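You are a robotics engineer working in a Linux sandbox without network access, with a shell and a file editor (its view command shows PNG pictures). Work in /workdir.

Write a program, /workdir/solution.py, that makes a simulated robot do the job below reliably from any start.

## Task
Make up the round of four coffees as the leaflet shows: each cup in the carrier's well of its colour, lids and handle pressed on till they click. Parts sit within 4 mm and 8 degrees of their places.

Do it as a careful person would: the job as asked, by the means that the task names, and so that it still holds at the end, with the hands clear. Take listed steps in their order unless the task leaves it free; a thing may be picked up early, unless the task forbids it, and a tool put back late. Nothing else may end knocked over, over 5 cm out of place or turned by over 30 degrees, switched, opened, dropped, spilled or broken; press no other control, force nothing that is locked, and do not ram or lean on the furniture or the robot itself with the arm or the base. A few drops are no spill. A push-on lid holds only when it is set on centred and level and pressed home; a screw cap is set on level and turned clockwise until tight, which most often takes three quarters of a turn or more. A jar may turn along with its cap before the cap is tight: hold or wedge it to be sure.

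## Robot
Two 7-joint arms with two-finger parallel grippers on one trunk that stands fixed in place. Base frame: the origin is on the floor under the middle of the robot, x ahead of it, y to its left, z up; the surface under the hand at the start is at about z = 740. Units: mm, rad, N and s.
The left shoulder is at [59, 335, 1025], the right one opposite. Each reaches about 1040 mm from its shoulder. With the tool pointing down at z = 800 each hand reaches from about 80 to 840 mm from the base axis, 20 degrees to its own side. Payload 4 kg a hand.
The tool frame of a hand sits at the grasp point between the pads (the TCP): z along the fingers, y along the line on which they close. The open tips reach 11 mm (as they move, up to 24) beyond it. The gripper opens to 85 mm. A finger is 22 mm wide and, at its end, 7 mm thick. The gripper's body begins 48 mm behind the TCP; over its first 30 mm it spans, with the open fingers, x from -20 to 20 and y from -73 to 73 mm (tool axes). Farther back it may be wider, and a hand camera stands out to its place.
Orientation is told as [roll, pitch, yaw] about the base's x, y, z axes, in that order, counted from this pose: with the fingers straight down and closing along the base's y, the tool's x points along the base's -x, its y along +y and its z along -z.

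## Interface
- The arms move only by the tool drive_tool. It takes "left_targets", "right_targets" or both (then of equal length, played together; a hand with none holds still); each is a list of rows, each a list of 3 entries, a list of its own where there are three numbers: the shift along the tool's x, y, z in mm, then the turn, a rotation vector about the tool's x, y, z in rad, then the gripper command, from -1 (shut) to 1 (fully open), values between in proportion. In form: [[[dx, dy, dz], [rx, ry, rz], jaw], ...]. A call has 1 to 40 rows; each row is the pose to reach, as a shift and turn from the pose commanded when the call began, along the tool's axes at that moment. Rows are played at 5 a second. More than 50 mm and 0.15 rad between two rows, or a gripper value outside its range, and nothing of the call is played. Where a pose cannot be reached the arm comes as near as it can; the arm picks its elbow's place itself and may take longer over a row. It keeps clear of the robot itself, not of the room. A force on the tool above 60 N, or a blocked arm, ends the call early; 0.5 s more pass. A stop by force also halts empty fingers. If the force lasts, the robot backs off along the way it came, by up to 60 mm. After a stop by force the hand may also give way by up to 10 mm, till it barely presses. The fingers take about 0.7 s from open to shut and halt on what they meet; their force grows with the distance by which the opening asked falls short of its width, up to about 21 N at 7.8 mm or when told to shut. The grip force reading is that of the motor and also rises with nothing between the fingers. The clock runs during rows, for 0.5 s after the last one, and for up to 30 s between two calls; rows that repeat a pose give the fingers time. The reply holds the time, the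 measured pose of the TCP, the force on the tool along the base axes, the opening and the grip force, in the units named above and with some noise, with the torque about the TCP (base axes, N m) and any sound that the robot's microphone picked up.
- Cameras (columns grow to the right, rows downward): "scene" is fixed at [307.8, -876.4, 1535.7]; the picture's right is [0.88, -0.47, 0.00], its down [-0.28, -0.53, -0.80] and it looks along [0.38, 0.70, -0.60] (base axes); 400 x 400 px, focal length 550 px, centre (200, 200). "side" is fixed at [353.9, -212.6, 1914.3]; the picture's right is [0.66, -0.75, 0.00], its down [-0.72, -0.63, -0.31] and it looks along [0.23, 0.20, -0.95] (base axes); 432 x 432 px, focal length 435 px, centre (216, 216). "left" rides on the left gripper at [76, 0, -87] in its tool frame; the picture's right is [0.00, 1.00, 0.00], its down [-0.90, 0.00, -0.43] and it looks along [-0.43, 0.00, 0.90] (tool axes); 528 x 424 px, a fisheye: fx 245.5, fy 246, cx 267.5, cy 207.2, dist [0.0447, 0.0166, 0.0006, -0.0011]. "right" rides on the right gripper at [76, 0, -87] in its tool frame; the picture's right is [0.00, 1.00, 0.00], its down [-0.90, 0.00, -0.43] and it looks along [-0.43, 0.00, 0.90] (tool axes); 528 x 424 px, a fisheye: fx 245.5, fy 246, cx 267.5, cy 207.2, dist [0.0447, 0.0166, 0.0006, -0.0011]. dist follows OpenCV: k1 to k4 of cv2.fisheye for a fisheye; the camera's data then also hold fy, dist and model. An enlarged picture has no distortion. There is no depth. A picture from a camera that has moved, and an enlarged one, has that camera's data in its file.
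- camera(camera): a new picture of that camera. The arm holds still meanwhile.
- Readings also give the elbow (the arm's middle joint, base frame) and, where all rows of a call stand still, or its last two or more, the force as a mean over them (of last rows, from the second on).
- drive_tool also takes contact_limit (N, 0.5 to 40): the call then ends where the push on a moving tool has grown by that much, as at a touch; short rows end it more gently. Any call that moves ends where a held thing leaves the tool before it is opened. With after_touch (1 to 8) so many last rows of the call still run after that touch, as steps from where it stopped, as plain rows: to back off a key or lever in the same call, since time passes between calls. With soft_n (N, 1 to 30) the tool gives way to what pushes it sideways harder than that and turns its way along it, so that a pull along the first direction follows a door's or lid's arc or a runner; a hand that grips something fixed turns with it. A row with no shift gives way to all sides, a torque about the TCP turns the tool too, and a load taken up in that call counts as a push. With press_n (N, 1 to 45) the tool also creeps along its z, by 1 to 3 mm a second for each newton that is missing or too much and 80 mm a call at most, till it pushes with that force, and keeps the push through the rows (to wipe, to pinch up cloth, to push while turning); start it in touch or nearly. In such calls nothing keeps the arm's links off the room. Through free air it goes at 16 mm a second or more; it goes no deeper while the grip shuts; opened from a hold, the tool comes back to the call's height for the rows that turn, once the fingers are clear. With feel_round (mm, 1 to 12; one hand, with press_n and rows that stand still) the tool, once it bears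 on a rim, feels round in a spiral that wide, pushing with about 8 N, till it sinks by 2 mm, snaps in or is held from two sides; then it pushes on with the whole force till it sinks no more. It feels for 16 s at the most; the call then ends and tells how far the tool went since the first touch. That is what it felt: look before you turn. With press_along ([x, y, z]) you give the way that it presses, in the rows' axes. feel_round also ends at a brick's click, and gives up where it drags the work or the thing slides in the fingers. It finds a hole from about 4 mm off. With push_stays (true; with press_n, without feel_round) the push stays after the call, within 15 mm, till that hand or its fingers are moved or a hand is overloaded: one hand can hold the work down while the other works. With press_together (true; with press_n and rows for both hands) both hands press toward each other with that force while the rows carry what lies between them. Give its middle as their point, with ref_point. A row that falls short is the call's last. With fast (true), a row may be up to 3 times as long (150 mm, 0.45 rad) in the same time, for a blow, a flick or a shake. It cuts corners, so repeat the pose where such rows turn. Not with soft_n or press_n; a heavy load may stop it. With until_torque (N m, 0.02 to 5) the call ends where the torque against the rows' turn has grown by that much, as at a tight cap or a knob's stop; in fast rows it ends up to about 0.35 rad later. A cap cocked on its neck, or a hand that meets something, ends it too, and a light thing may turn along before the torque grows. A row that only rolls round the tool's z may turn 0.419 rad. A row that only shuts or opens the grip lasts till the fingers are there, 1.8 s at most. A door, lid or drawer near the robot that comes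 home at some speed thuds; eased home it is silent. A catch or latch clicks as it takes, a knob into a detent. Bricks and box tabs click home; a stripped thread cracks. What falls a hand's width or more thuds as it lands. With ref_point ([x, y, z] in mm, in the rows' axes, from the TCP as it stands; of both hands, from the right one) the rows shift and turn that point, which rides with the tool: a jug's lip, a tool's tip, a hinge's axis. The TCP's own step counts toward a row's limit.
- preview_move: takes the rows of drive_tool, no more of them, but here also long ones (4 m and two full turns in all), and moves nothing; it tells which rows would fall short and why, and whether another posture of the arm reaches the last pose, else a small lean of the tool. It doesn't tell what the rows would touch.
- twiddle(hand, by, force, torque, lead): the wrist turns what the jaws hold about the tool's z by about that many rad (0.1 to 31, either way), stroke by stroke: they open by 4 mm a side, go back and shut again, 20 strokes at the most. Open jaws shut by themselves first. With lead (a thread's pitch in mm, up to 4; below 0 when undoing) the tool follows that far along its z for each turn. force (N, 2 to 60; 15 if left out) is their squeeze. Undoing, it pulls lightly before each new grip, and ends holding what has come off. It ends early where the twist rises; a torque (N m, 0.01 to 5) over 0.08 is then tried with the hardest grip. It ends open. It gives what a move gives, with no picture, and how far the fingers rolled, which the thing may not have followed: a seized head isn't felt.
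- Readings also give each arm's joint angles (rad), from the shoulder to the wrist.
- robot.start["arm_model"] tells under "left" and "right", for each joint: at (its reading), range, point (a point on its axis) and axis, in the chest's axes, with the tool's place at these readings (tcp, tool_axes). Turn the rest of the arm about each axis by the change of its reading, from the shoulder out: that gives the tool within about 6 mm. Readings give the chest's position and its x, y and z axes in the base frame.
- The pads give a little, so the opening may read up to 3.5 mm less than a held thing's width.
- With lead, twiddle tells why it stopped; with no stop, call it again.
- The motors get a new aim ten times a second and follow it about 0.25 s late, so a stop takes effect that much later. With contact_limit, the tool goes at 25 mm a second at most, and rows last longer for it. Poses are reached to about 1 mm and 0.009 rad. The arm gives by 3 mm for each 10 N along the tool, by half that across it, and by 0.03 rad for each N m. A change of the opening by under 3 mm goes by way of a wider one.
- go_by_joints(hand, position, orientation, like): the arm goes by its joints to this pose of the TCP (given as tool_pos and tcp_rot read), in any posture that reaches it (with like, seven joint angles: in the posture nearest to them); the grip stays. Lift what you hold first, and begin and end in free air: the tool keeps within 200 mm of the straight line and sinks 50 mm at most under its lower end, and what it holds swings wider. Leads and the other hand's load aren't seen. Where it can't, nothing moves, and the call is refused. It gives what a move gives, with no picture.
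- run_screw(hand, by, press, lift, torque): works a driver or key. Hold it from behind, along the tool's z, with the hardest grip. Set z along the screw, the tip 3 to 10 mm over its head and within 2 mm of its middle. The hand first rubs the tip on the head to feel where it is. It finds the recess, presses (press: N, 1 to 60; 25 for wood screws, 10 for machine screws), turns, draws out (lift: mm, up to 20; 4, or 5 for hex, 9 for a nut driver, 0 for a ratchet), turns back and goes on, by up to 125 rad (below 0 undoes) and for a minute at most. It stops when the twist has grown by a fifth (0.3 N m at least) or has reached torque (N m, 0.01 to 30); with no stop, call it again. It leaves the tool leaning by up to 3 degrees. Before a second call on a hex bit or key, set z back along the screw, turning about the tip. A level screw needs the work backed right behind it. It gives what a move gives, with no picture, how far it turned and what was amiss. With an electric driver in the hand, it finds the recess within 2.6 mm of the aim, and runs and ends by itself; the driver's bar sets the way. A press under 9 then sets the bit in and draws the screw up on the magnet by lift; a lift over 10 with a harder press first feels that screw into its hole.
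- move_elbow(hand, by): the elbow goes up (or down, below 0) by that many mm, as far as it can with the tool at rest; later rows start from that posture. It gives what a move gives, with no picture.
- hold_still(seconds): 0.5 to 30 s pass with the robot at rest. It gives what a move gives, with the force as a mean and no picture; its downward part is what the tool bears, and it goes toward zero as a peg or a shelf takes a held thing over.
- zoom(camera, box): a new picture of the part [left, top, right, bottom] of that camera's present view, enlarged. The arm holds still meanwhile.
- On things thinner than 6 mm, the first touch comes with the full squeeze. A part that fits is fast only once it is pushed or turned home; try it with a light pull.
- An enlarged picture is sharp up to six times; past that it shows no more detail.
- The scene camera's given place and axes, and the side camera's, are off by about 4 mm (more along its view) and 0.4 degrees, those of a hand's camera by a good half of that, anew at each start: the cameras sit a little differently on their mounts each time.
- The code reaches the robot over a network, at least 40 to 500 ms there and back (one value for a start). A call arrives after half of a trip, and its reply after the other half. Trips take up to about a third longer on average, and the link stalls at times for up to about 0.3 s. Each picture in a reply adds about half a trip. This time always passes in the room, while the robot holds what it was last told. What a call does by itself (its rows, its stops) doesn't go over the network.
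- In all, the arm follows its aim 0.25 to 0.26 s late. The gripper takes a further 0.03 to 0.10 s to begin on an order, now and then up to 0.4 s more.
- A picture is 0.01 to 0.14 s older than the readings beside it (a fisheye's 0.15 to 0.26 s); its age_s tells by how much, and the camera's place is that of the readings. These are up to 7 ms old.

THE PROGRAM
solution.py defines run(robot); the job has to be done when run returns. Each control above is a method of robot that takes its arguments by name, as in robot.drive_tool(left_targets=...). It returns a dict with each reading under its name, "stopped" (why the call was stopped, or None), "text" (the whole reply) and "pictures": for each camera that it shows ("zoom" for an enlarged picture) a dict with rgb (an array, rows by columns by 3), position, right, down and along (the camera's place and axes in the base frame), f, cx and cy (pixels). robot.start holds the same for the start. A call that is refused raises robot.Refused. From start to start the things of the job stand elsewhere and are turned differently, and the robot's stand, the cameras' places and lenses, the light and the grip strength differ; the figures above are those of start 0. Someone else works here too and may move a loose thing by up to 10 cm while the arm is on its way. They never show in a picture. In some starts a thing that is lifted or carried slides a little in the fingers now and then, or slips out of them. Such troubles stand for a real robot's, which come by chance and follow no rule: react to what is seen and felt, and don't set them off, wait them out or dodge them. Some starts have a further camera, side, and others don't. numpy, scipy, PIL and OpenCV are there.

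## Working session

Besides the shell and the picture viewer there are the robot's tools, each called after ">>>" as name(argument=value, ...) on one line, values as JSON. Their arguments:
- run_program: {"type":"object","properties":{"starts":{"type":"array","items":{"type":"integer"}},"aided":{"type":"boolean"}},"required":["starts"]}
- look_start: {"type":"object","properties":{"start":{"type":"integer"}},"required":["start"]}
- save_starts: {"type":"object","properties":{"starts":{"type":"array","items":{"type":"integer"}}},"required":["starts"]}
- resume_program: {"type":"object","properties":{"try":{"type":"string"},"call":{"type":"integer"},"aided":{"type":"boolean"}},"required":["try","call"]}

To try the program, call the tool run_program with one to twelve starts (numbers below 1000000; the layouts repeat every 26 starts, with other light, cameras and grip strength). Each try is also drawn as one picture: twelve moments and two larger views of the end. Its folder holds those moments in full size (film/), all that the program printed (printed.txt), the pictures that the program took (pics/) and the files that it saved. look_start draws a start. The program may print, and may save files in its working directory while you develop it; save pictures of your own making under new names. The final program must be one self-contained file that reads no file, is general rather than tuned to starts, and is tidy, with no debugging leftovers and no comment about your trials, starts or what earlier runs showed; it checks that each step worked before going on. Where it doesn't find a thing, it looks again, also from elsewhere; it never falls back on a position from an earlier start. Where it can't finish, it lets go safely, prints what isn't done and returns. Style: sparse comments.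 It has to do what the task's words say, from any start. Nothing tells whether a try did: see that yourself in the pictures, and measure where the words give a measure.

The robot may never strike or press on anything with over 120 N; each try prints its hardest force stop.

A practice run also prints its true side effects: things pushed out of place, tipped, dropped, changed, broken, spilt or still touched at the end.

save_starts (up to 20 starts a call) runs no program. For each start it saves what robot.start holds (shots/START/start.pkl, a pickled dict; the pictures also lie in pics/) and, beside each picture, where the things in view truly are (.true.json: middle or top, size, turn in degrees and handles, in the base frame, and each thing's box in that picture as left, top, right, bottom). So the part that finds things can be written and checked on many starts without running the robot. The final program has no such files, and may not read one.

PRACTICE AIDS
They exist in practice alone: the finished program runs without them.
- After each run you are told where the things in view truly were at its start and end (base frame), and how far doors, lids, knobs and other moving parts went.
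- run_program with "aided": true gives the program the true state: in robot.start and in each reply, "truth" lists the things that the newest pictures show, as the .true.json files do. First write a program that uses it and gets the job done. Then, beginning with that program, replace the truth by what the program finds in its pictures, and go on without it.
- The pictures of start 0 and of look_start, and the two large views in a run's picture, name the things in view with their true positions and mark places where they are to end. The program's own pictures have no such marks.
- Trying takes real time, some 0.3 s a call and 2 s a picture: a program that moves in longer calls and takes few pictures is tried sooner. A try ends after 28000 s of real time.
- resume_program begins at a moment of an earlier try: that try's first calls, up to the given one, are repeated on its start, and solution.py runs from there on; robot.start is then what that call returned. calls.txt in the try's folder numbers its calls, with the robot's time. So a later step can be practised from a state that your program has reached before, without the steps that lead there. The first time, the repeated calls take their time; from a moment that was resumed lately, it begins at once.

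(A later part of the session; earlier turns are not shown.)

```bash
cd /workdir && ls && ls dev runs && wc -l dev/*.py && cat build.sh tr.sh && cat dev/10_core.py dev/20_view.py
```

```text
build.sh
dev
mont.py
pics
runs
shots
solution.py
start0
tmp
tr.sh
trace.txt
dev:
10_core.py
20_view.py
22_things.py
24_fit.py
26_search.py
30_plan.py
40_job.py
90_debug.py
base.py
cam.py
collect1.py
collect2.py
data.py
ed.py

runs:
001_start0
003_start0
004_start0
005_start2
006_start2
007_start2
008_start0
008_start13
009_start11
009_start12
009_start15
009_start17
009_start3
009_start6
009_start8
010_start0
010_start3
010_start8
011_start0
011_start3
011_start8
012_start2
013_start0
013_start2
013_start5
014_start0
014_start12
014_start2
014_start5
  258 dev/10_core.py
   96 dev/20_view.py
  244 dev/22_things.py
  106 dev/24_fit.py
  128 dev/26_search.py
  177 dev/30_plan.py
  359 dev/40_job.py
   75 dev/90_debug.py
   55 dev/base.py
   21 dev/cam.py
   31 dev/collect1.py
   27 dev/collect2.py
   66 dev/data.py
    6 dev/ed.py
 1649 total
cd /workdir; cat dev/[1-4][0-9]_*.py > solution.py; [ "$1" = final ] || cat dev/90_debug.py >> solution.py; python3 -m pyflakes solution.py 2>/dev/null; python3 -c "import solution"; wc -l solution.py
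# usage: tr.sh RUN from to  (call numbers)
awk -v a=${2:-0} -v b=${3:-99999} '{n=substr($1,2)+0} n>=a && n<=b' /workdir/runs/$1/trace.txt | sed -e 's/the force on the tool changed by as much as was asked.*heard/touch heard/' -e 's/  */ /g' -e 's/ true tilt/ tt/' -e 's/stopped: stopped in row/row/' -e 's/heard: None//' -e 's/drive_tool//' | cut -c1-${W:-150}
"""Makes up the coffee round: four cups into their wells, four lids, then the handle.

Lengths are in mm and angles in rad, in the base frame unless a name says otherwise.
"""
from collections import namedtuple
from itertools import islice

import cv2
import numpy as np
from scipy.optimize import least_squares
from scipy.spatial import ConvexHull
from scipy.spatial.transform import Rotation

UP = np.array([0.0, 0.0, 1.0])
FINGERS_DOWN = np.diag([-1.0, 1.0, -1.0])
SIDE = {'left': 1, 'right': -1}
FULL_OPENING = 85.0

Pose = namedtuple('Pose', 'p R')


class Setback(Exception):
    """A step did not work out; it may be tried again after a new look."""


def turn(vector):
    return Rotation.from_rotvec(vector).as_matrix()


def turn_of(matrix):
    return Rotation.from_matrix(matrix).as_rotvec()


def spin(yaw):
    return turn(np.multiply.outer(yaw, UP))


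def wrap(angle, period=2 * np.pi):
    return (angle + period / 2) % period - period / 2


def unit(v):
    return v / np.maximum(np.linalg.norm(v, axis=-1, keepdims=True), 1e-9)


def aim(yaw, tilt=0.0):
    """Tool axes. A positive tilt takes the camera under the hand, a negative one over it."""
    return spin(yaw) @ turn(np.multiply.outer(tilt, [0.0, -1.0, 0.0])) @ FINGERS_DOWN


def yaw_of(R):
    return np.arctan2(-R[..., 0, 1], R[..., 1, 1])


def shifted(pose, by):
    return Pose(pose.p + by, pose.R)


def compose(a, b):
    return Pose(a.p + (a.R @ b.p[..., None])[..., 0], a.R @ b.R)


def inverse(a):
    return Pose(-a.R.T @ a.p, a.R.T)


def place(pose, points):
    return points @ np.swapaxes(pose.R, -1, -2) + pose.p[..., None, :]


def sweep(a, b, yaw_change=None, least=2):
    """Closely spaced poses from a to b, turning about the vertical by yaw_change."""
    if yaw_change is None:
        yaw_change = wrap(yaw_of(b.R) - yaw_of(a.R))
    rest = turn_of(a.R.T @ spin(-yaw_change) @ b.R)
    count = least + int(max(np.linalg.norm(b.p - a.p) / 8, (abs(yaw_change) + np.linalg.norm(rest)) / 0.05))
    t = np.linspace(0, 1, count)
    return Pose(a.p + np.outer(t, b.p - a.p), spin(t * yaw_change) @ a.R @ turn(np.outer(t, rest)))


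def pick(path, index):
    return Pose(path.p[index], path.R[index])


def paced(path, step, swing=0.125, ramp=2):
    """Poses along a path, one for each row, with a soft start and end."""
    angles = np.linalg.norm(turn_of(np.swapaxes(path.R[:-1], 1, 2) @ path.R[1:]), axis=1)
    lengths = np.linalg.norm(np.diff(path.p, axis=0), axis=1)
    reached = np.concatenate([[0], np.cumsum(np.maximum(lengths / step, angles / swing) + 1e-9)])
    speeds = np.convolve(np.ones(int(np.ceil(reached[-1]))), np.ones(ramp))
    at = np.interp(np.cumsum(speeds) / speeds.sum() * reached[-1], reached, np.arange(len(reached)))
    i = np.minimum(at.astype(int), len(reached) - 2)
    t = (at - i)[:, None]
    return Pose(path.p[i] + t * (path.p[i + 1] - path.p[i]),
                path.R[i] @ turn(t * turn_of(np.swapaxes(path.R[i], 1, 2) @ path.R[i + 1])))


def tip_length(opening):
    """How far the fingertips reach beyond the TCP."""
    return np.sqrt(57.15 ** 2 - (opening / 2 - 5.5) ** 2) - 32.6


def box_corners(xs, ys, zs):
    return np.array([[x, y, z] for x in xs for y in ys for z in zs], float)


def hand_blocks(opening):
    """The fingers and the palm as convex blocks of eight corners, in tool axes."""
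    half, tip = opening / 2, tip_length(opening)
    blocks = [box_corners((-20, 20), (-38, 38), (-80, -48))]
    for s in (-1, 1):
        blocks.append(box_corners((-11, 11), (s * half, s * (half + 7)), (tip - 38, tip)))
        for low, high in (((13.5, half + 7, half + 11, tip - 24), (13.5, half - 2, half + 25, tip - 44)),
                          ((14.0, half + 10, half + 26, tip - 44), (14.0, 38, 72, -78)),
                          ((19.5, half - 3, half + 11, tip - 42), (19.5, 6, 20, -80))):
            blocks.append(np.array([[x * end[0], s * y, end[3]]
                                    for x in (-1, 1) for end in (low, high) for y in end[1:3]]))
    return blocks


class Link:
    """The connection to the robot; keeps the newest readings and counts clicks."""

    def __init__(self, robot):
        self.robot = robot
        self.readings = dict(robot.start)
        self.clicks = 0

    def call(self, control, **arguments):
        try:
            reply = getattr(self.robot, control)(**arguments)
        except self.robot.Refused as refusal:
            raise Setback(f'{control} was refused: {refusal}') from None
        self.readings.update(reply)
        sound = str(reply.get('heard', ''))
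        self.clicks += 'snap' in sound or 'click' in sound
        return reply


class Arm:
    def __init__(self, link, name):
        self.link, self.name, self.side = link, name, SIDE[name]
        model = link.readings['arm_model'][name]
        points = np.array(model['point'])
        self.shoulder = points[1] + link.readings['chest position']
        self.upper_arm = np.linalg.norm(points[3] - points[1])
        self.forearm = np.linalg.norm(points[5] - points[3])
        self.hand_length = np.linalg.norm(model['tcp'] - points[5])
        self.ordered = self.pose
        self.jaw = min(self.opening, FULL_OPENING)
        self.mount_error, self.calibrated = np.zeros(6), False
        self.load = self.hold = self.taken_at = None

    def reading(self, what):
        return np.array(self.link.readings[f'{self.name}_{what}'], float)

    @property
    def pose(self):
        return Pose(self.reading('tool_pos'),
                    Rotation.from_euler('xyz', self.reading('tcp_rot')).as_matrix() @ FINGERS_DOWN)

    @property
    def opening(self):
        return float(self.reading('opening'))

    @property
    def force(self):
        return self.reading('ft_force')

    def posture(self, poses):
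        """With the elbow up: spare reach, joints 5, 6 and 7."""
        x, y, z = np.moveaxis(poses.R, -1, 0)
        span = poses.p - self.hand_length * z - self.shoulder
        d = np.linalg.norm(span, axis=-1, keepdims=True)
        out = span / d
        lift = unit(UP - out * out[..., 2:])
        along = np.clip((self.forearm ** 2 + d ** 2 - self.upper_arm ** 2) / (2 * d * self.forearm), -1, 1)
        forearm = along * out - np.sqrt(1 - along ** 2) * lift
        hinge = np.cross(lift, out)
        spare = np.minimum(self.upper_arm + self.forearm - d[..., 0], d[..., 0] - 290)
        twist = np.arctan2((z * hinge).sum(-1), (z * np.cross(hinge, forearm)).sum(-1))
        bend = np.arccos(np.clip((forearm * z).sum(-1), -1, 1))
        roll = -self.side * np.arctan2((forearm * y).sum(-1), (forearm * x).sum(-1))
        return spare, twist, bend, roll

    def strain(self, poses):
        """A cost for awkward postures, infinite for those out of reach."""
        spare, twist, bend, roll = self.posture(poses)
        within = (spare > 10) & (bend > 0.3) & (bend < 1.92) & (abs(twist) < 1.9) & (abs(roll) < 2.75)
        cost = sum(np.maximum(excess, 0) ** 2 for excess in (
            (45 - spare) / 35, (0.7 - bend) / 0.35, (bend - 1.7) / 0.25, (abs(twist) - 1.2) / 0.7,
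            (abs(roll) - 1.7) / 0.7))
        return np.where(within, cost, np.inf)

    def rows(self, poses):
        start = self.ordered
        shifts, turns = (poses.p - start.p) @ start.R, turn_of(start.R.T @ poses.R)
        for i in range(1, len(turns)):
            other_way = turns[i] - 2 * np.pi * unit(turns[i])
            if np.linalg.norm(other_way - turns[i - 1]) < np.linalg.norm(turns[i] - turns[i - 1]):
                turns[i] = other_way
        jaw = float(np.clip(2 * self.jaw / FULL_OPENING - 1, -1, 1))
        return [[shift.tolist(), vector.tolist(), jaw] for shift, vector in zip(shifts, turns)]

    def can_follow(self, path):
        """Asks the robot itself whether the path is within its reach."""
        marks = np.unique(np.linspace(0, len(path.p) - 1, min(38, len(path.p))).round().astype(int))
        reply = self.link.call('preview_move', **{f'{self.name}_targets': self.rows(pick(path, marks))})
        return 'fall short' not in reply['text']

    def play(self, poses, **options):
        """Plays one row for each pose. Returns False if a touch ended the move early."""
        while len(poses.p):
            far = np.linalg.norm(turn_of(self.ordered.R.T @ poses.R), axis=1) > 2.9
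            count = min(40, np.argmax(far) if far.any() else len(far))
            part, poses = pick(poses, slice(count)), pick(poses, slice(count, None))
            reply = self.link.call('drive_tool', **{f'{self.name}_targets': self.rows(part)}, **options)
            if 'out of reach' in reply['text']:
                self.ordered = self.pose
                raise Setback(f'the {self.name} arm fell short')
            if reply['stopped']:
                self.ordered = self.pose
                return False
            self.ordered = pick(part, -1)
        return True

    def follow(self, path, step=45, ramp=2):
        if not self.play(paced(path, step, ramp=ramp)):
            raise Setback(f'the {self.name} hand was stopped on its way')
        if np.linalg.norm(self.pose.p - self.ordered.p) > 4:
            self.ordered = self.pose

    def move(self, pose, step=45):
        self.follow(sweep(self.ordered, pose), step)

    def rise(self, by, step=25):
        self.move(shifted(self.ordered, by * UP), step)

    def feel(self, by, limit, step=5):
        """Moves slowly till the push grows by limit. Returns True if it did."""
        path = sweep(self.ordered, shifted(self.ordered, by))
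        return not self.play(paced(path, step, ramp=1), contact_limit=limit)

    def set_jaw(self, opening):
        self.jaw = opening
        self.play(pick(sweep(self.ordered, self.ordered), [0, 0, 0]))

    def settle(self, pose, point=np.zeros(3), tolerance=0.5):
        """Corrects the arm's sag and friction till a point on the tool is where pose has it."""
        self.move(pose, 20)
        for _ in range(4):
            now = self.pose
            miss = pose.p + pose.R @ point - now.p - now.R @ point
            lean = turn_of(pose.R @ now.R.T)
            if np.linalg.norm(miss * [1, 1, 0.5]) < tolerance and np.linalg.norm(lean) < 0.012:
                break
            R = turn(0.8 * lean) @ self.ordered.R
            self.play(Pose((self.ordered.p + 0.8 * miss + (self.ordered.R - R) @ point)[None], R[None]))


COLOURS = ('red', 'green', 'blue', 'yellow')
# Hue, its spread and the saturation from which a colour counts.
TINTS = {'red': (0.0, 0.42, 0.2), 'green': (2.45, 0.6, 0.12), 'blue': (3.8, 0.5, 0.22), 'yellow': (0.85, 0.35, 0.22)}
NOMINAL_TABLE = 740.0
CAMERA_MOUNT = np.array([76.0, 0.0, -87.0])


def ramp(value, start, end):
    return np.clip((value - start) / (end - start), 0, 1)


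def grid(xs, ys, zs):
    return np.stack(np.meshgrid(xs, ys, zs), -1).reshape(-1, 3).astype(float)


class View:
    """One picture with its camera. Colours are taken relative to the table's."""

    def __init__(self, picture, arm=None, white=None):
        self.data, self.arm = picture, arm
        self.rgb = np.asarray(picture['rgb'], np.float32)
        axes = Rotation.from_matrix(np.array([picture[k] for k in ('right', 'down', 'along')]).T).as_matrix()
        self.given = Pose(np.array(picture['position'], float), axes)
        self.blocked = np.zeros(self.rgb.shape[:2], np.uint8)
        if picture.get('model') == 'fisheye':
            rows, columns = np.indices(self.blocked.shape)
            self.blocked[np.hypot(columns - picture['cx'], rows - picture['cy']) > 1.12 * picture['f']] = 1
        if arm:
            self.tool = arm.pose
            self.given = Pose(self.tool.p + self.tool.R @ CAMERA_MOUNT, axes)
            self.block_hand(arm.opening)
        self.white = self.table_colour() if white is None else white
        self.channels = self.split()

    @property
    def camera(self):
        if not self.arm:
            return self.given
        return compose(self.given, Pose(self.arm.mount_error[:3], turn(self.arm.mount_error[3:])))

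    def project(self, points):
        camera, data = self.camera, self.data
        local = (points - camera.p) @ camera.R
        if data.get('model') == 'fisheye':
            radius = np.hypot(local[..., 0], local[..., 1]) + 1e-9
            angle = np.minimum(np.arctan2(radius, local[..., 2]), 1.7)
            scale = angle * np.polyval([*data['dist'][::-1], 1], angle ** 2) / radius
        else:
            scale = 1 / np.maximum(local[..., 2], 1e-3)
        focal = [data['f'], data.get('fy', data['f'])]
        return local[..., :2] * scale[..., None] * focal + [data['cx'] - 0.5, data['cy'] - 0.5]

    def block_hand(self, opening):
        grow = max(1, round(self.data['f'] * 0.022))
        for block in hand_blocks(opening):
            outline = np.concatenate([block, (block[:, None] + block[None]).reshape(-1, 3) / 2])
            pixels = np.clip(self.project(place(self.tool, outline)), -5000, 5000)
            hull = cv2.convexHull(pixels.round().astype(np.int32))
            cv2.fillConvexPoly(self.blocked, hull, 1)
            cv2.polylines(self.blocked, [hull], True, 1, 2 * grow)

    def read(self, image, pixels, outside=0):
        flat = np.asarray(pixels, np.float32).reshape(-1, 2)
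        padded = np.concatenate([flat, np.zeros((-len(flat) % 512 or 512, 2), np.float32)]).reshape(-1, 512, 2)
        values = cv2.remap(image, padded, None, cv2.INTER_LINEAR, borderMode=cv2.BORDER_CONSTANT, borderValue=outside)
        return values.reshape(-1, *image.shape[2:])[:len(flat)].reshape(*pixels.shape[:-1], *image.shape[2:])

    def sees(self, pixels):
        return self.read(self.blocked, pixels, 1) == 0

    def table_colour(self):
        pixels = self.project(grid(np.arange(330, 850, 8), np.arange(-500, 500, 8), NOMINAL_TABLE))
        colours = self.read(self.rgb, pixels[self.sees(pixels)])
        if len(colours) < 50:
            colours = self.rgb.reshape(-1, 3)
        return np.median(colours[colours.sum(1) >= np.quantile(colours.sum(1), 0.4)], axis=0) + 1e-3

    def split(self):
        """Contrasts for finding edges, and shares from 0 to 1 for telling what is where."""
        r, g, b = np.moveaxis(self.rgb / self.white, -1, 0).astype(np.float32)
        grey = (r + g + b) / 3
        channels = {'grey': grey, 'bright': np.max([r, g, b], axis=0),
                    'red': r - g, 'green': 2 * (g - r), 'blue': b - r, 'yellow': (r + g) / 2 - b}
        u, v = r - (g + b) / 2, 0.866 * (g - b)
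        saturation, hue = np.hypot(u, v) / (grey + 0.2), np.arctan2(v, u)
        for colour, (middle, spread, least) in TINTS.items():
            channels['is ' + colour] = (ramp(saturation, 0.75 * least, 1.25 * least)
                                        * ramp(abs(wrap(hue - middle)), spread + 0.1, spread - 0.1))
        channels['coloured'] = np.max([channels['is ' + colour] for colour in COLOURS], axis=0)
        channels['plain'] = 1 - channels['coloured']
        channels['dark'] = ramp(grey, 0.78, 0.58) * channels['plain']
        channels['pale'] = ramp(grey, 0.55, 0.75) * channels['plain']
        channels['bare'] = cv2.erode(ramp(grey, 0.62, 0.8) * channels['plain'], np.ones((4, 4)))
        return channels
```

```bash
cd /workdir && cat dev/22_things.py dev/24_fit.py
```

```text
YAWS = np.linspace(0, 2 * np.pi, 32, endpoint=False)

Edge = namedtuple('Edge', 'points outward channel profile trust', defaults=[1.0])
Probe = namedtuple('Probe', 'points normals channel')


def circle(radius, z=0.0, count=32, at=(0, 0)):
    angles = np.linspace(0, 2 * np.pi, count, endpoint=False)
    return np.stack([at[0] + radius * np.cos(angles), at[1] + radius * np.sin(angles), np.full(count, z)], 1)


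def lathe(*profile, count=32, at=(0, 0)):
    return np.concatenate([circle(radius, z, count, at) for radius, z in profile])


def ring_probe(channel, profile, count, rise, at=(0, 0)):
    """Points round an axis whose surface faces outward, and upward by rise."""
    return Probe(lathe(*profile, count=count, at=at), unit(lathe(*[(1, rise)] * len(profile), count=count)), channel)


def facing_out(points, tangents, centre, eye):
    across = unit(np.cross(tangents, points - eye))
    return across * np.sign(((points - centre) * across).sum(1, keepdims=True))


def ring_edge(radius, z, eye, at=(0, 0)):
    points, centre = circle(radius, z, 48, at), np.array([*at, z])
    return points, facing_out(points, np.cross(UP, points - centre), centre, eye)


def off_axis(points, eye, z):
    """How far from the axis the eye's rays through the points pass the height z."""
    return np.linalg.norm((points + (eye - points) * (z - points[:, 2:]) / (eye[2] - points[:, 2:]))[:, :2], axis=1)


class Solid:
    """A convex piece of a thing."""

    def __init__(self, points):
        self.points, self.centre = points, points.mean(0)
        self.radius = np.linalg.norm(points - self.centre, axis=1).max()
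        self.planes = np.unique(ConvexHull(points).equations.round(4), axis=0)

    def distance(self, points):
        return (points @ self.planes[:, :3].T + self.planes[:, 3]).max(-1)

    def overlaps(self, points, eye, behind=False):
        """Which points it hides from the eye; with behind, also those that it lies behind."""
        start = self.planes[:, :3] @ eye + self.planes[:, 3] + 0.3
        rate = (points - eye) @ self.planes[:, :3].T + 1e-9
        enter = np.where(rate < 0, -start / rate, 0).max(-1)
        leave = np.where(rate > 0, -start / rate, 9 if behind else 1).min(-1)
        return enter < leave

    def outline(self, eye, spacing=2.5):
        axes = np.linalg.svd((self.centre - eye)[None])[2]
        local = (self.points - eye) @ axes.T
        corners = self.points[cv2.convexHull(np.float32(1000 * local[:, 1:] / local[:, :1]), returnPoints=False)[:, 0]]
        sides = np.roll(corners, -1, axis=0) - corners
        ends = np.cumsum(np.linalg.norm(np.cross(sides, axes[0]), axis=1))
        at = np.interp(np.arange(spacing / 2, ends[-1], spacing), [0, *ends], np.arange(len(ends) + 1))
        side = at.astype(int)
        points = corners[side] + (at - side)[:, None] * sides[side]
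        return points, facing_out(points, sides[side], self.centre, eye)


def grip_at(R, edge, corner, width):
    """The tool pose that has an edge of the shut fingertips, given by its x, at corner."""
    return Pose(corner - R @ [edge, 0, tip_length(width)], R)


class Thing:
    """Something on the table. Its shape is given in its own frame, with z along its axis.

    levels: the heights over the table at which its origin may rest; stances: how it may stand there.
    marks: what a picture shows round its origin in any stance; turned_marks: what depends on the stance.
    leeway: how far a fit may shift and turn it. grips: tool poses in its frame, each with a cost.
    """
    solids, marks, turned_marks, grips = [], [], [], []
    levels, stances, symmetries = [0], np.eye(3)[None], np.eye(3)[None]
    SIDESTEP, LEAST_SUPPORT, SWING = 55.0, 0.5, 0.1

    def __init__(self, name, pose=None):
        self.name, self.pose, self.sure = name, pose, False

    @property
    def points(self):
        return np.concatenate([solid.points for solid in self.solids])

    def silhouette(self, eye, solids):
        parts = []
        for solid in solids:
            points, outward = solid.outline(eye)
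            free = np.ones(len(points), bool)
            for other in self.solids:
                if other is not solid:
                    free &= ~other.overlaps(points + np.multiply.outer([0, 2], outward), eye, behind=True).any(0)
            parts.append((points[free], outward[free]))
        return [np.concatenate(part) for part in zip(*parts)]

    def edges(self, eye):
        return [Edge(*self.silhouette(eye, self.solids), 'bright', 'rise')]

    def perches(self, scene):
        """Places off the table where its origin may be."""
        return np.zeros((0, 3))

    def merges_with(self, other):
        """Whether its outline is lost in front of the other thing."""
        return False

    def hides(self, points, eye, behind=False):
        points, eye = (points - self.pose.p) @ self.pose.R, (eye - self.pose.p) @ self.pose.R
        return np.any([solid.overlaps(points, eye, behind) for solid in self.solids], axis=0)

    def distance(self, points, within=40):
        points = (points - self.pose.p) @ self.pose.R
        distances = np.full(points.shape[:-1], float(within))
        for solid in self.solids:
            near = ((points - solid.centre) ** 2).sum(-1) < (solid.radius + within) ** 2
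            distances[near] = np.minimum(distances[near], solid.distance(points[near]))
        return distances


class Carrier(Thing):
    """Origin on the table, under the socket; the handle's bar belongs along x."""
    CORNERS = dict(zip(COLOURS, np.array([(-1, 1), (1, 1), (-1, -1), (1, -1)])))
    WELLS = {colour: 45.8 * corner for colour, corner in CORNERS.items()}
    FLOOR, WELL_TOP, SOCKET_FLOOR = 6.5, 31.0, 10.0
    plate = Solid(np.concatenate([lathe((34.8, 0), (34.8, 6), at=49.2 * corner) for corner in CORNERS.values()]))
    wells = {colour: Solid(lathe((27.8, 6), (27.3, 31), at=at)) for colour, at in WELLS.items()}
    solids = [plate, Solid(lathe((11.3, 6), (11.3, 26))), *wells.values()]
    marks = [[Probe(circle(15, 25, 5), UP, 'dark')], [Probe(circle(66, 25, 23), UP, 'coloured')]]
    turned_marks = [[ring_probe('is ' + colour, [(25.5, 26)], 7, 0.5, at) for colour, at in WELLS.items()],
                    [ring_probe('dark', [(50, 6), (75, 6)], 4, 0.8)],
                    [Probe(np.concatenate(grid(93, (-35, 0, 35), 0) @ spin(np.arange(4) * np.pi / 2)), UP, 'pale')]]
    stances = spin(np.arange(0, 2 * np.pi, 0.13))
    leeway = (6, 6, 3, 0, 0, 0.1)

    def edges(self, eye):
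        edges = [Edge(*self.silhouette(eye, [self.plate]), 'grey', 'rise')]
        for colour, well in self.wells.items():
            edges.append(Edge(*well.outline(eye), colour, 'fall'))
            edges.append(Edge(*ring_edge(22.4, self.WELL_TOP, eye, self.WELLS[colour]), 'bright', 'rise'))
        return edges


class Cup(Thing):
    """Origin in the middle of the rim."""
    HEIGHT, WIDTH, OPENING, RELEASE, ENTRY = 54.0, 51.0, 76.0, 66.0, 24.5
    solids = [Solid(lathe((18.2, -52), (26, -1)))]
    levels, symmetries = [54, 71], spin(YAWS)
    leeway = (6, 6, 8, 0, 0, 0)
    grips = [(Pose(-2 * aim(0, -tilt)[:, 2], aim(0, -tilt)), 1.5 * tilt) for tilt in (0, 0.15, 0.3, 0.45, 0.6, 0.75)]

    def __init__(self, colour, pose=None):
        super().__init__(f'{colour} cup', pose)
        self.colour = colour
        self.marks = [[ring_probe('is ' + colour, [(21.5, -25)], 6, -0.3)],
                      [ring_probe('is ' + colour, [(23, -10), (18, -42)], 9, -0.3)],
                      [Probe(circle(14, 0, 6), UP, 'plain')], [Probe(circle(50, -25, 8), UP, 'plain')]]

    def edges(self, eye):
        points, outward = self.solids[0].outline(eye)
        wall = (points[:, 2] < -6) & (off_axis(points, eye, 0) > 28)
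        coffee, ashore = ring_edge(21.5, -21.6, eye)
        through_mouth = off_axis(coffee, eye, 0) < 22.5
        near, onto_near = ring_edge(24.25, -1, eye)
        far, onto_far = ring_edge(24.5, 0, eye)
        over_coffee, over_wall = off_axis(near, eye, -21.6) < 20, off_axis(far, eye, -10) > 25.5
        return [Edge(*ring_edge(25.9, -0.5, eye), 'grey', 'ridge', 0.4),
                Edge(near[over_coffee], onto_near[over_coffee], 'grey', 'rise', 1.3),
                Edge(far[over_wall], onto_far[over_wall], 'grey', 'rise'),
                Edge(points[wall], outward[wall], self.colour, 'fall'),
                Edge(coffee[through_mouth], ashore[through_mouth], 'grey', 'rise', 0.4)]

    def perches(self, scene):
        if not scene.carrier.pose:
            return super().perches(scene)
        well = [*Carrier.WELLS[self.colour], Carrier.FLOOR + self.HEIGHT]
        return place(scene.carrier.pose, well + grid((-4, 0, 4), (-4, 0, 4), 0))


class Lid(Thing):
    """Origin in the middle of the skirt's lower edge."""
    WIDTH, OPENING, RELEASE, ENTRY, LEAST_SUPPORT, SWING = 57.0, 73.0, 70.0, 6.0, 0.62, 0
    solids = [Solid(lathe((28.1, 0), (28.25, 8))), Solid(lathe((25.4, 8), (24.45, 15.6)))]
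    marks = [[Probe(circle(10, 10, 3), UP, 'dark')], [Probe(circle(23, 8, 10), UP, 'dark')],
             [ring_probe('pale', [(38, 0)], 14, 0.8)]]
    symmetries = spin(YAWS)
    leeway = (6, 6, 5, 0, 0, 0)
    grips = [(grip_at(aim(0, -tilt), -11, np.array([11 - 6 * ramp(tilt, 0, 0.45), 0, 0.8]), 57), 3 * tilt)
             for tilt in (0, 0.15, 0.3, 0.45, 0.6, 0.75)]

    def edges(self, eye):
        points, outward = ring_edge(19.3, 15.6, eye)
        far = (unit(points * [1, 1, 0]) * unit(eye - points)).sum(1) < -0.2
        return [*super().edges(eye), Edge(points[far], outward[far], 'grey', 'rise')]

    def perches(self, scene):
        rims = [cup.pose.p for cup in scene.riders if isinstance(cup, Cup)]
        return np.reshape(rims, (-1, 3)) - self.ENTRY * UP

    def merges_with(self, other):
        return isinstance(other, (Lid, Handle))


class Handle(Thing):
    """Origin at the pin's tip; the bar lies along x. Lying on the table, y points up."""
    WIDTH, OPENING, RELEASE, ENTRY, LEAST_SUPPORT, SIDESTEP = 16.0, 36.0, 30.0, 16.0, 0.62, 0
    LYING, FACE = turn([np.pi / 2, 0, 0]), np.array([0.0, 1.0, 0.0])
    solids = [Solid(lathe((5, 0), (6, 1.5), (6, 16))), Solid(lathe((8, 16), (8, 105))),
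              Solid(np.concatenate([box_corners((-38 + a, 38 - a), (-8 + b, 8 - b), (105 + c, 121 - c))
                                    for a, b, c in ((0, 3, 3), (3, 0, 3), (3, 3, 0), (1.2, 1.2, 1.2))]))]
    marks = [[Probe(grid(0, 0, 0), FACE, 'dark')], [Probe(circle(17, -4, 8) @ LYING, FACE, 'pale')]]
    turned_marks = [[Probe(grid(0, 0, (20, 50, 80, 110)), FACE, 'dark')],
                    [Probe(grid((-32, -16, 16, 32), 0, 111), FACE, 'dark')],
                    [Probe(np.concatenate([grid((-19, 19), -4, (5, 35, 65, 88)), grid(0, -4, 130)]), FACE, 'pale')]]
    levels = [8]
    stances = spin(np.arange(0, 2 * np.pi, 0.07)) @ LYING
    leeway = (6, 6, 1.5, 0, 0, 0.08)
    grips = [(grip_at(turn([-np.pi / 2, 0, 0]) @ aim(np.pi / 2, tilt), 11, np.array([0, -6.8, 77]), 16), cost)
             for tilt, cost in ((0.45, 0), (0.56, 0), (0.66, 0.3))]
    bar_grips = [(Pose(113 * UP - 15 * aim(yaw, tilt)[:, 2], aim(yaw, tilt)), 3 * abs(tilt))
                 for yaw in (0, np.pi) for tilt in (-0.4, -0.2, 0, 0.2, 0.4)]

    def merges_with(self, other):
        return isinstance(other, Lid)


class Leaflet(Thing):
    """Origin in the middle of its lower edge; it leans back along x. Known by its two lowest drawings."""
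    SHEET = turn([0, 0.57, 0]).T
    FACE = np.array([-1.0, 0.0, 0.0]) @ SHEET
    solids = [Solid(np.concatenate([grid((-6, 195), (-212, 212), (0, 8)), grid((148, 195), (-212, 212), 268)]))]
    marks = [[Probe(grid(0, (-115, -90), (33, 57)) @ SHEET, FACE, 'dark')],
             [Probe(grid(0, (-30, 30), (25, 60)) @ SHEET, FACE, 'pale')]]
    turned_marks = [[Probe(grid(0, (-125, -79), (22, 68)) @ SHEET, FACE, 'dark')],
                    [Probe(grid(0, (-150, -54, 0, 45, 165), (20, 45, 70)) @ SHEET, FACE, 'pale'),
                     Probe(grid(0, (-120, -85), (3, 100)) @ SHEET, FACE, 'pale')],
                    [Probe(np.array([[0, 103, 68], [0, 128, 48], [0, 78, 50], [0, 100, 40]]) @ SHEET, FACE, 'dark')]]
    stances = spin(np.arange(-0.4, 0.41, 0.04))


Match = namedtuple('Match', 'view points trust pixels normals scales weights')
Fit = namedtuple('Fit', 'pose support count')


def trace(view, points, outward, edge, reach):
    """Looks across an expected edge, by up to reach, for the real one."""
    at = view.project(points)
    normals = view.project(points + outward) - at
    scales = np.linalg.norm(normals, axis=1) + 1e-6
    normals /= scales[:, None]
    gap = int(np.clip(round(np.median(scales) * (3.2 if edge.profile == 'ridge' else 1.2)), 3, 12))
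    spans = np.maximum(reach * scales, 1.8)
    count = int(2 * min(spans.max(), 60)) + 1
    steps = 0.5 * np.arange(-count - gap, count + gap + 1)
    line = view.read(view.channels[edge.channel], at[:, None] + normals[:, None] * steps[:, None])
    line = cv2.GaussianBlur(line, (0, 0), 1.0 + 0.12 * gap, sigmaY=0.01)
    inside, middle, outside = line[:, :-2 * gap], line[:, gap:-gap], line[:, 2 * gap:]
    if edge.profile == 'ridge':
        response = 2.5 * (middle - np.maximum(inside, outside)) + 0.25 * abs(inside - outside)
    else:
        response = (outside - inside) * (1 if edge.profile == 'rise' else -1)
    steps = steps[gap:-gap]
    peaks = (response[:, 1:-1] >= response[:, :-2]) & (response[:, 1:-1] > response[:, 2:])
    liking = np.where(peaks, response[:, 1:-1], 0) * np.maximum(1 - 0.8 * (steps[1:-1] / spans[:, None]) ** 2, 0)
    best, rows = liking.argmax(1) + 1, np.arange(len(at))
    before, peak, after = (response[rows, best + k] for k in (-1, 0, 1))
    offsets = steps[best] + np.clip(0.25 * (after - before) / (2 * peak - before - after + 1e-9), -0.5, 0.5)
    weights = np.clip(liking.max(1) / 0.1 - 0.3, 0, 1)
    seen = view.sees(at - 2 * normals) & view.sees(at + 2 * normals)
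    return at + offsets[:, None] * normals, normals, scales, weights, seen


def match(thing, pose, view, reach, others=()):
    eye = view.camera.p
    found = []
    for edge in thing.edges((eye - pose.p) @ pose.R):
        points, outward = place(pose, edge.points), edge.outward @ pose.R.T
        if len(points):
            *traced, seen = trace(view, points, outward, edge, reach)
            for other in others:
                seen &= ~other.hides(points + outward, eye, behind=thing.merges_with(other))
            found.append([column[seen] for column in (edge.points, np.full(len(seen), edge.trust), *traced)])
    return Match(view, *(np.concatenate(column) for column in zip(*found)))


def misses(found, pose):
    """Distances between the expected and the real edges, in units of what is usual."""
    pixels = ((found.view.project(place(pose, found.points)) - found.pixels) * found.normals).sum(1)
    return pixels / np.hypot(0.3, 0.2 * found.scales)


def softened(found, pose, width):
    error = misses(found, pose) / width
    return found.trust * found.weights * np.sign(error) * np.sqrt(np.log1p(error ** 2))


def support(found, pose):
    """The share of the expected edges that the picture bears out."""
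    return (found.trust * found.weights * (abs(misses(found, pose)) < 2.5)).sum() / (found.trust.sum() + 1e-9)


def moved(pose, change):
    return Pose(pose.p + change[:3], turn(change[3:]) @ pose.R)


def fit(thing, guess, views, leeway, reach=6, others=()):
    """Lays a thing's edges onto those in the views. leeway: how far it may shift (3) and turn (3)."""
    freedoms = np.diag(leeway) if np.ndim(leeway) == 1 else leeway
    freedoms = freedoms[np.any(freedoms, axis=1)]
    amounts = np.zeros(len(freedoms))
    for span in (reach, reach, reach / 2, 2, 1.5):
        matches = [match(thing, moved(guess, amounts @ freedoms), view, span, others) for view in views]

        def residuals(amounts):
            pose = moved(guess, amounts @ freedoms)
            return np.concatenate([amounts, *(softened(found, pose, span / 1.5) for found in matches)])

        amounts = least_squares(residuals, amounts, method='lm', max_nfev=60, xtol=1e-3, ftol=1e-3).x
    pose = moved(guess, amounts @ freedoms)
    return Fit(pose, min(support(found, pose) for found in matches), sum(len(found.points) for found in matches))


def calibrate(arm, carrier, views, others, height_doubt):
    """Finds how the hand's camera really sits, from views of the carrier from several sides."""
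    spread = np.array([2.5, 2.5, 4, 0.005, 0.005, 0.005, 20, 20, height_doubt, 0.2])
    guess = Pose(np.array([*carrier.pose.p[:2], NOMINAL_TABLE]), carrier.pose.R)

    def apply(amounts):
        values = amounts * spread
        arm.mount_error = values[:6]
        return moved(guess, np.array([*values[6:9], 0, 0, values[9]]))

    amounts = np.zeros(len(spread))
    for span in (7, 5, 3, 2, 1.5):
        pose = apply(amounts)
        matches = [match(carrier, pose, view, span, others) for view in views]

        def residuals(amounts):
            pose = apply(amounts)
            return np.concatenate([3 * amounts, *(softened(found, pose, span / 1.5) for found in matches)])

        amounts = least_squares(residuals, amounts, method='lm', max_nfev=150, xtol=1e-3, ftol=1e-4).x
    pose = apply(amounts)
    return Fit(pose, min(support(found, pose) for found in matches), sum(len(found.points) for found in matches))
```

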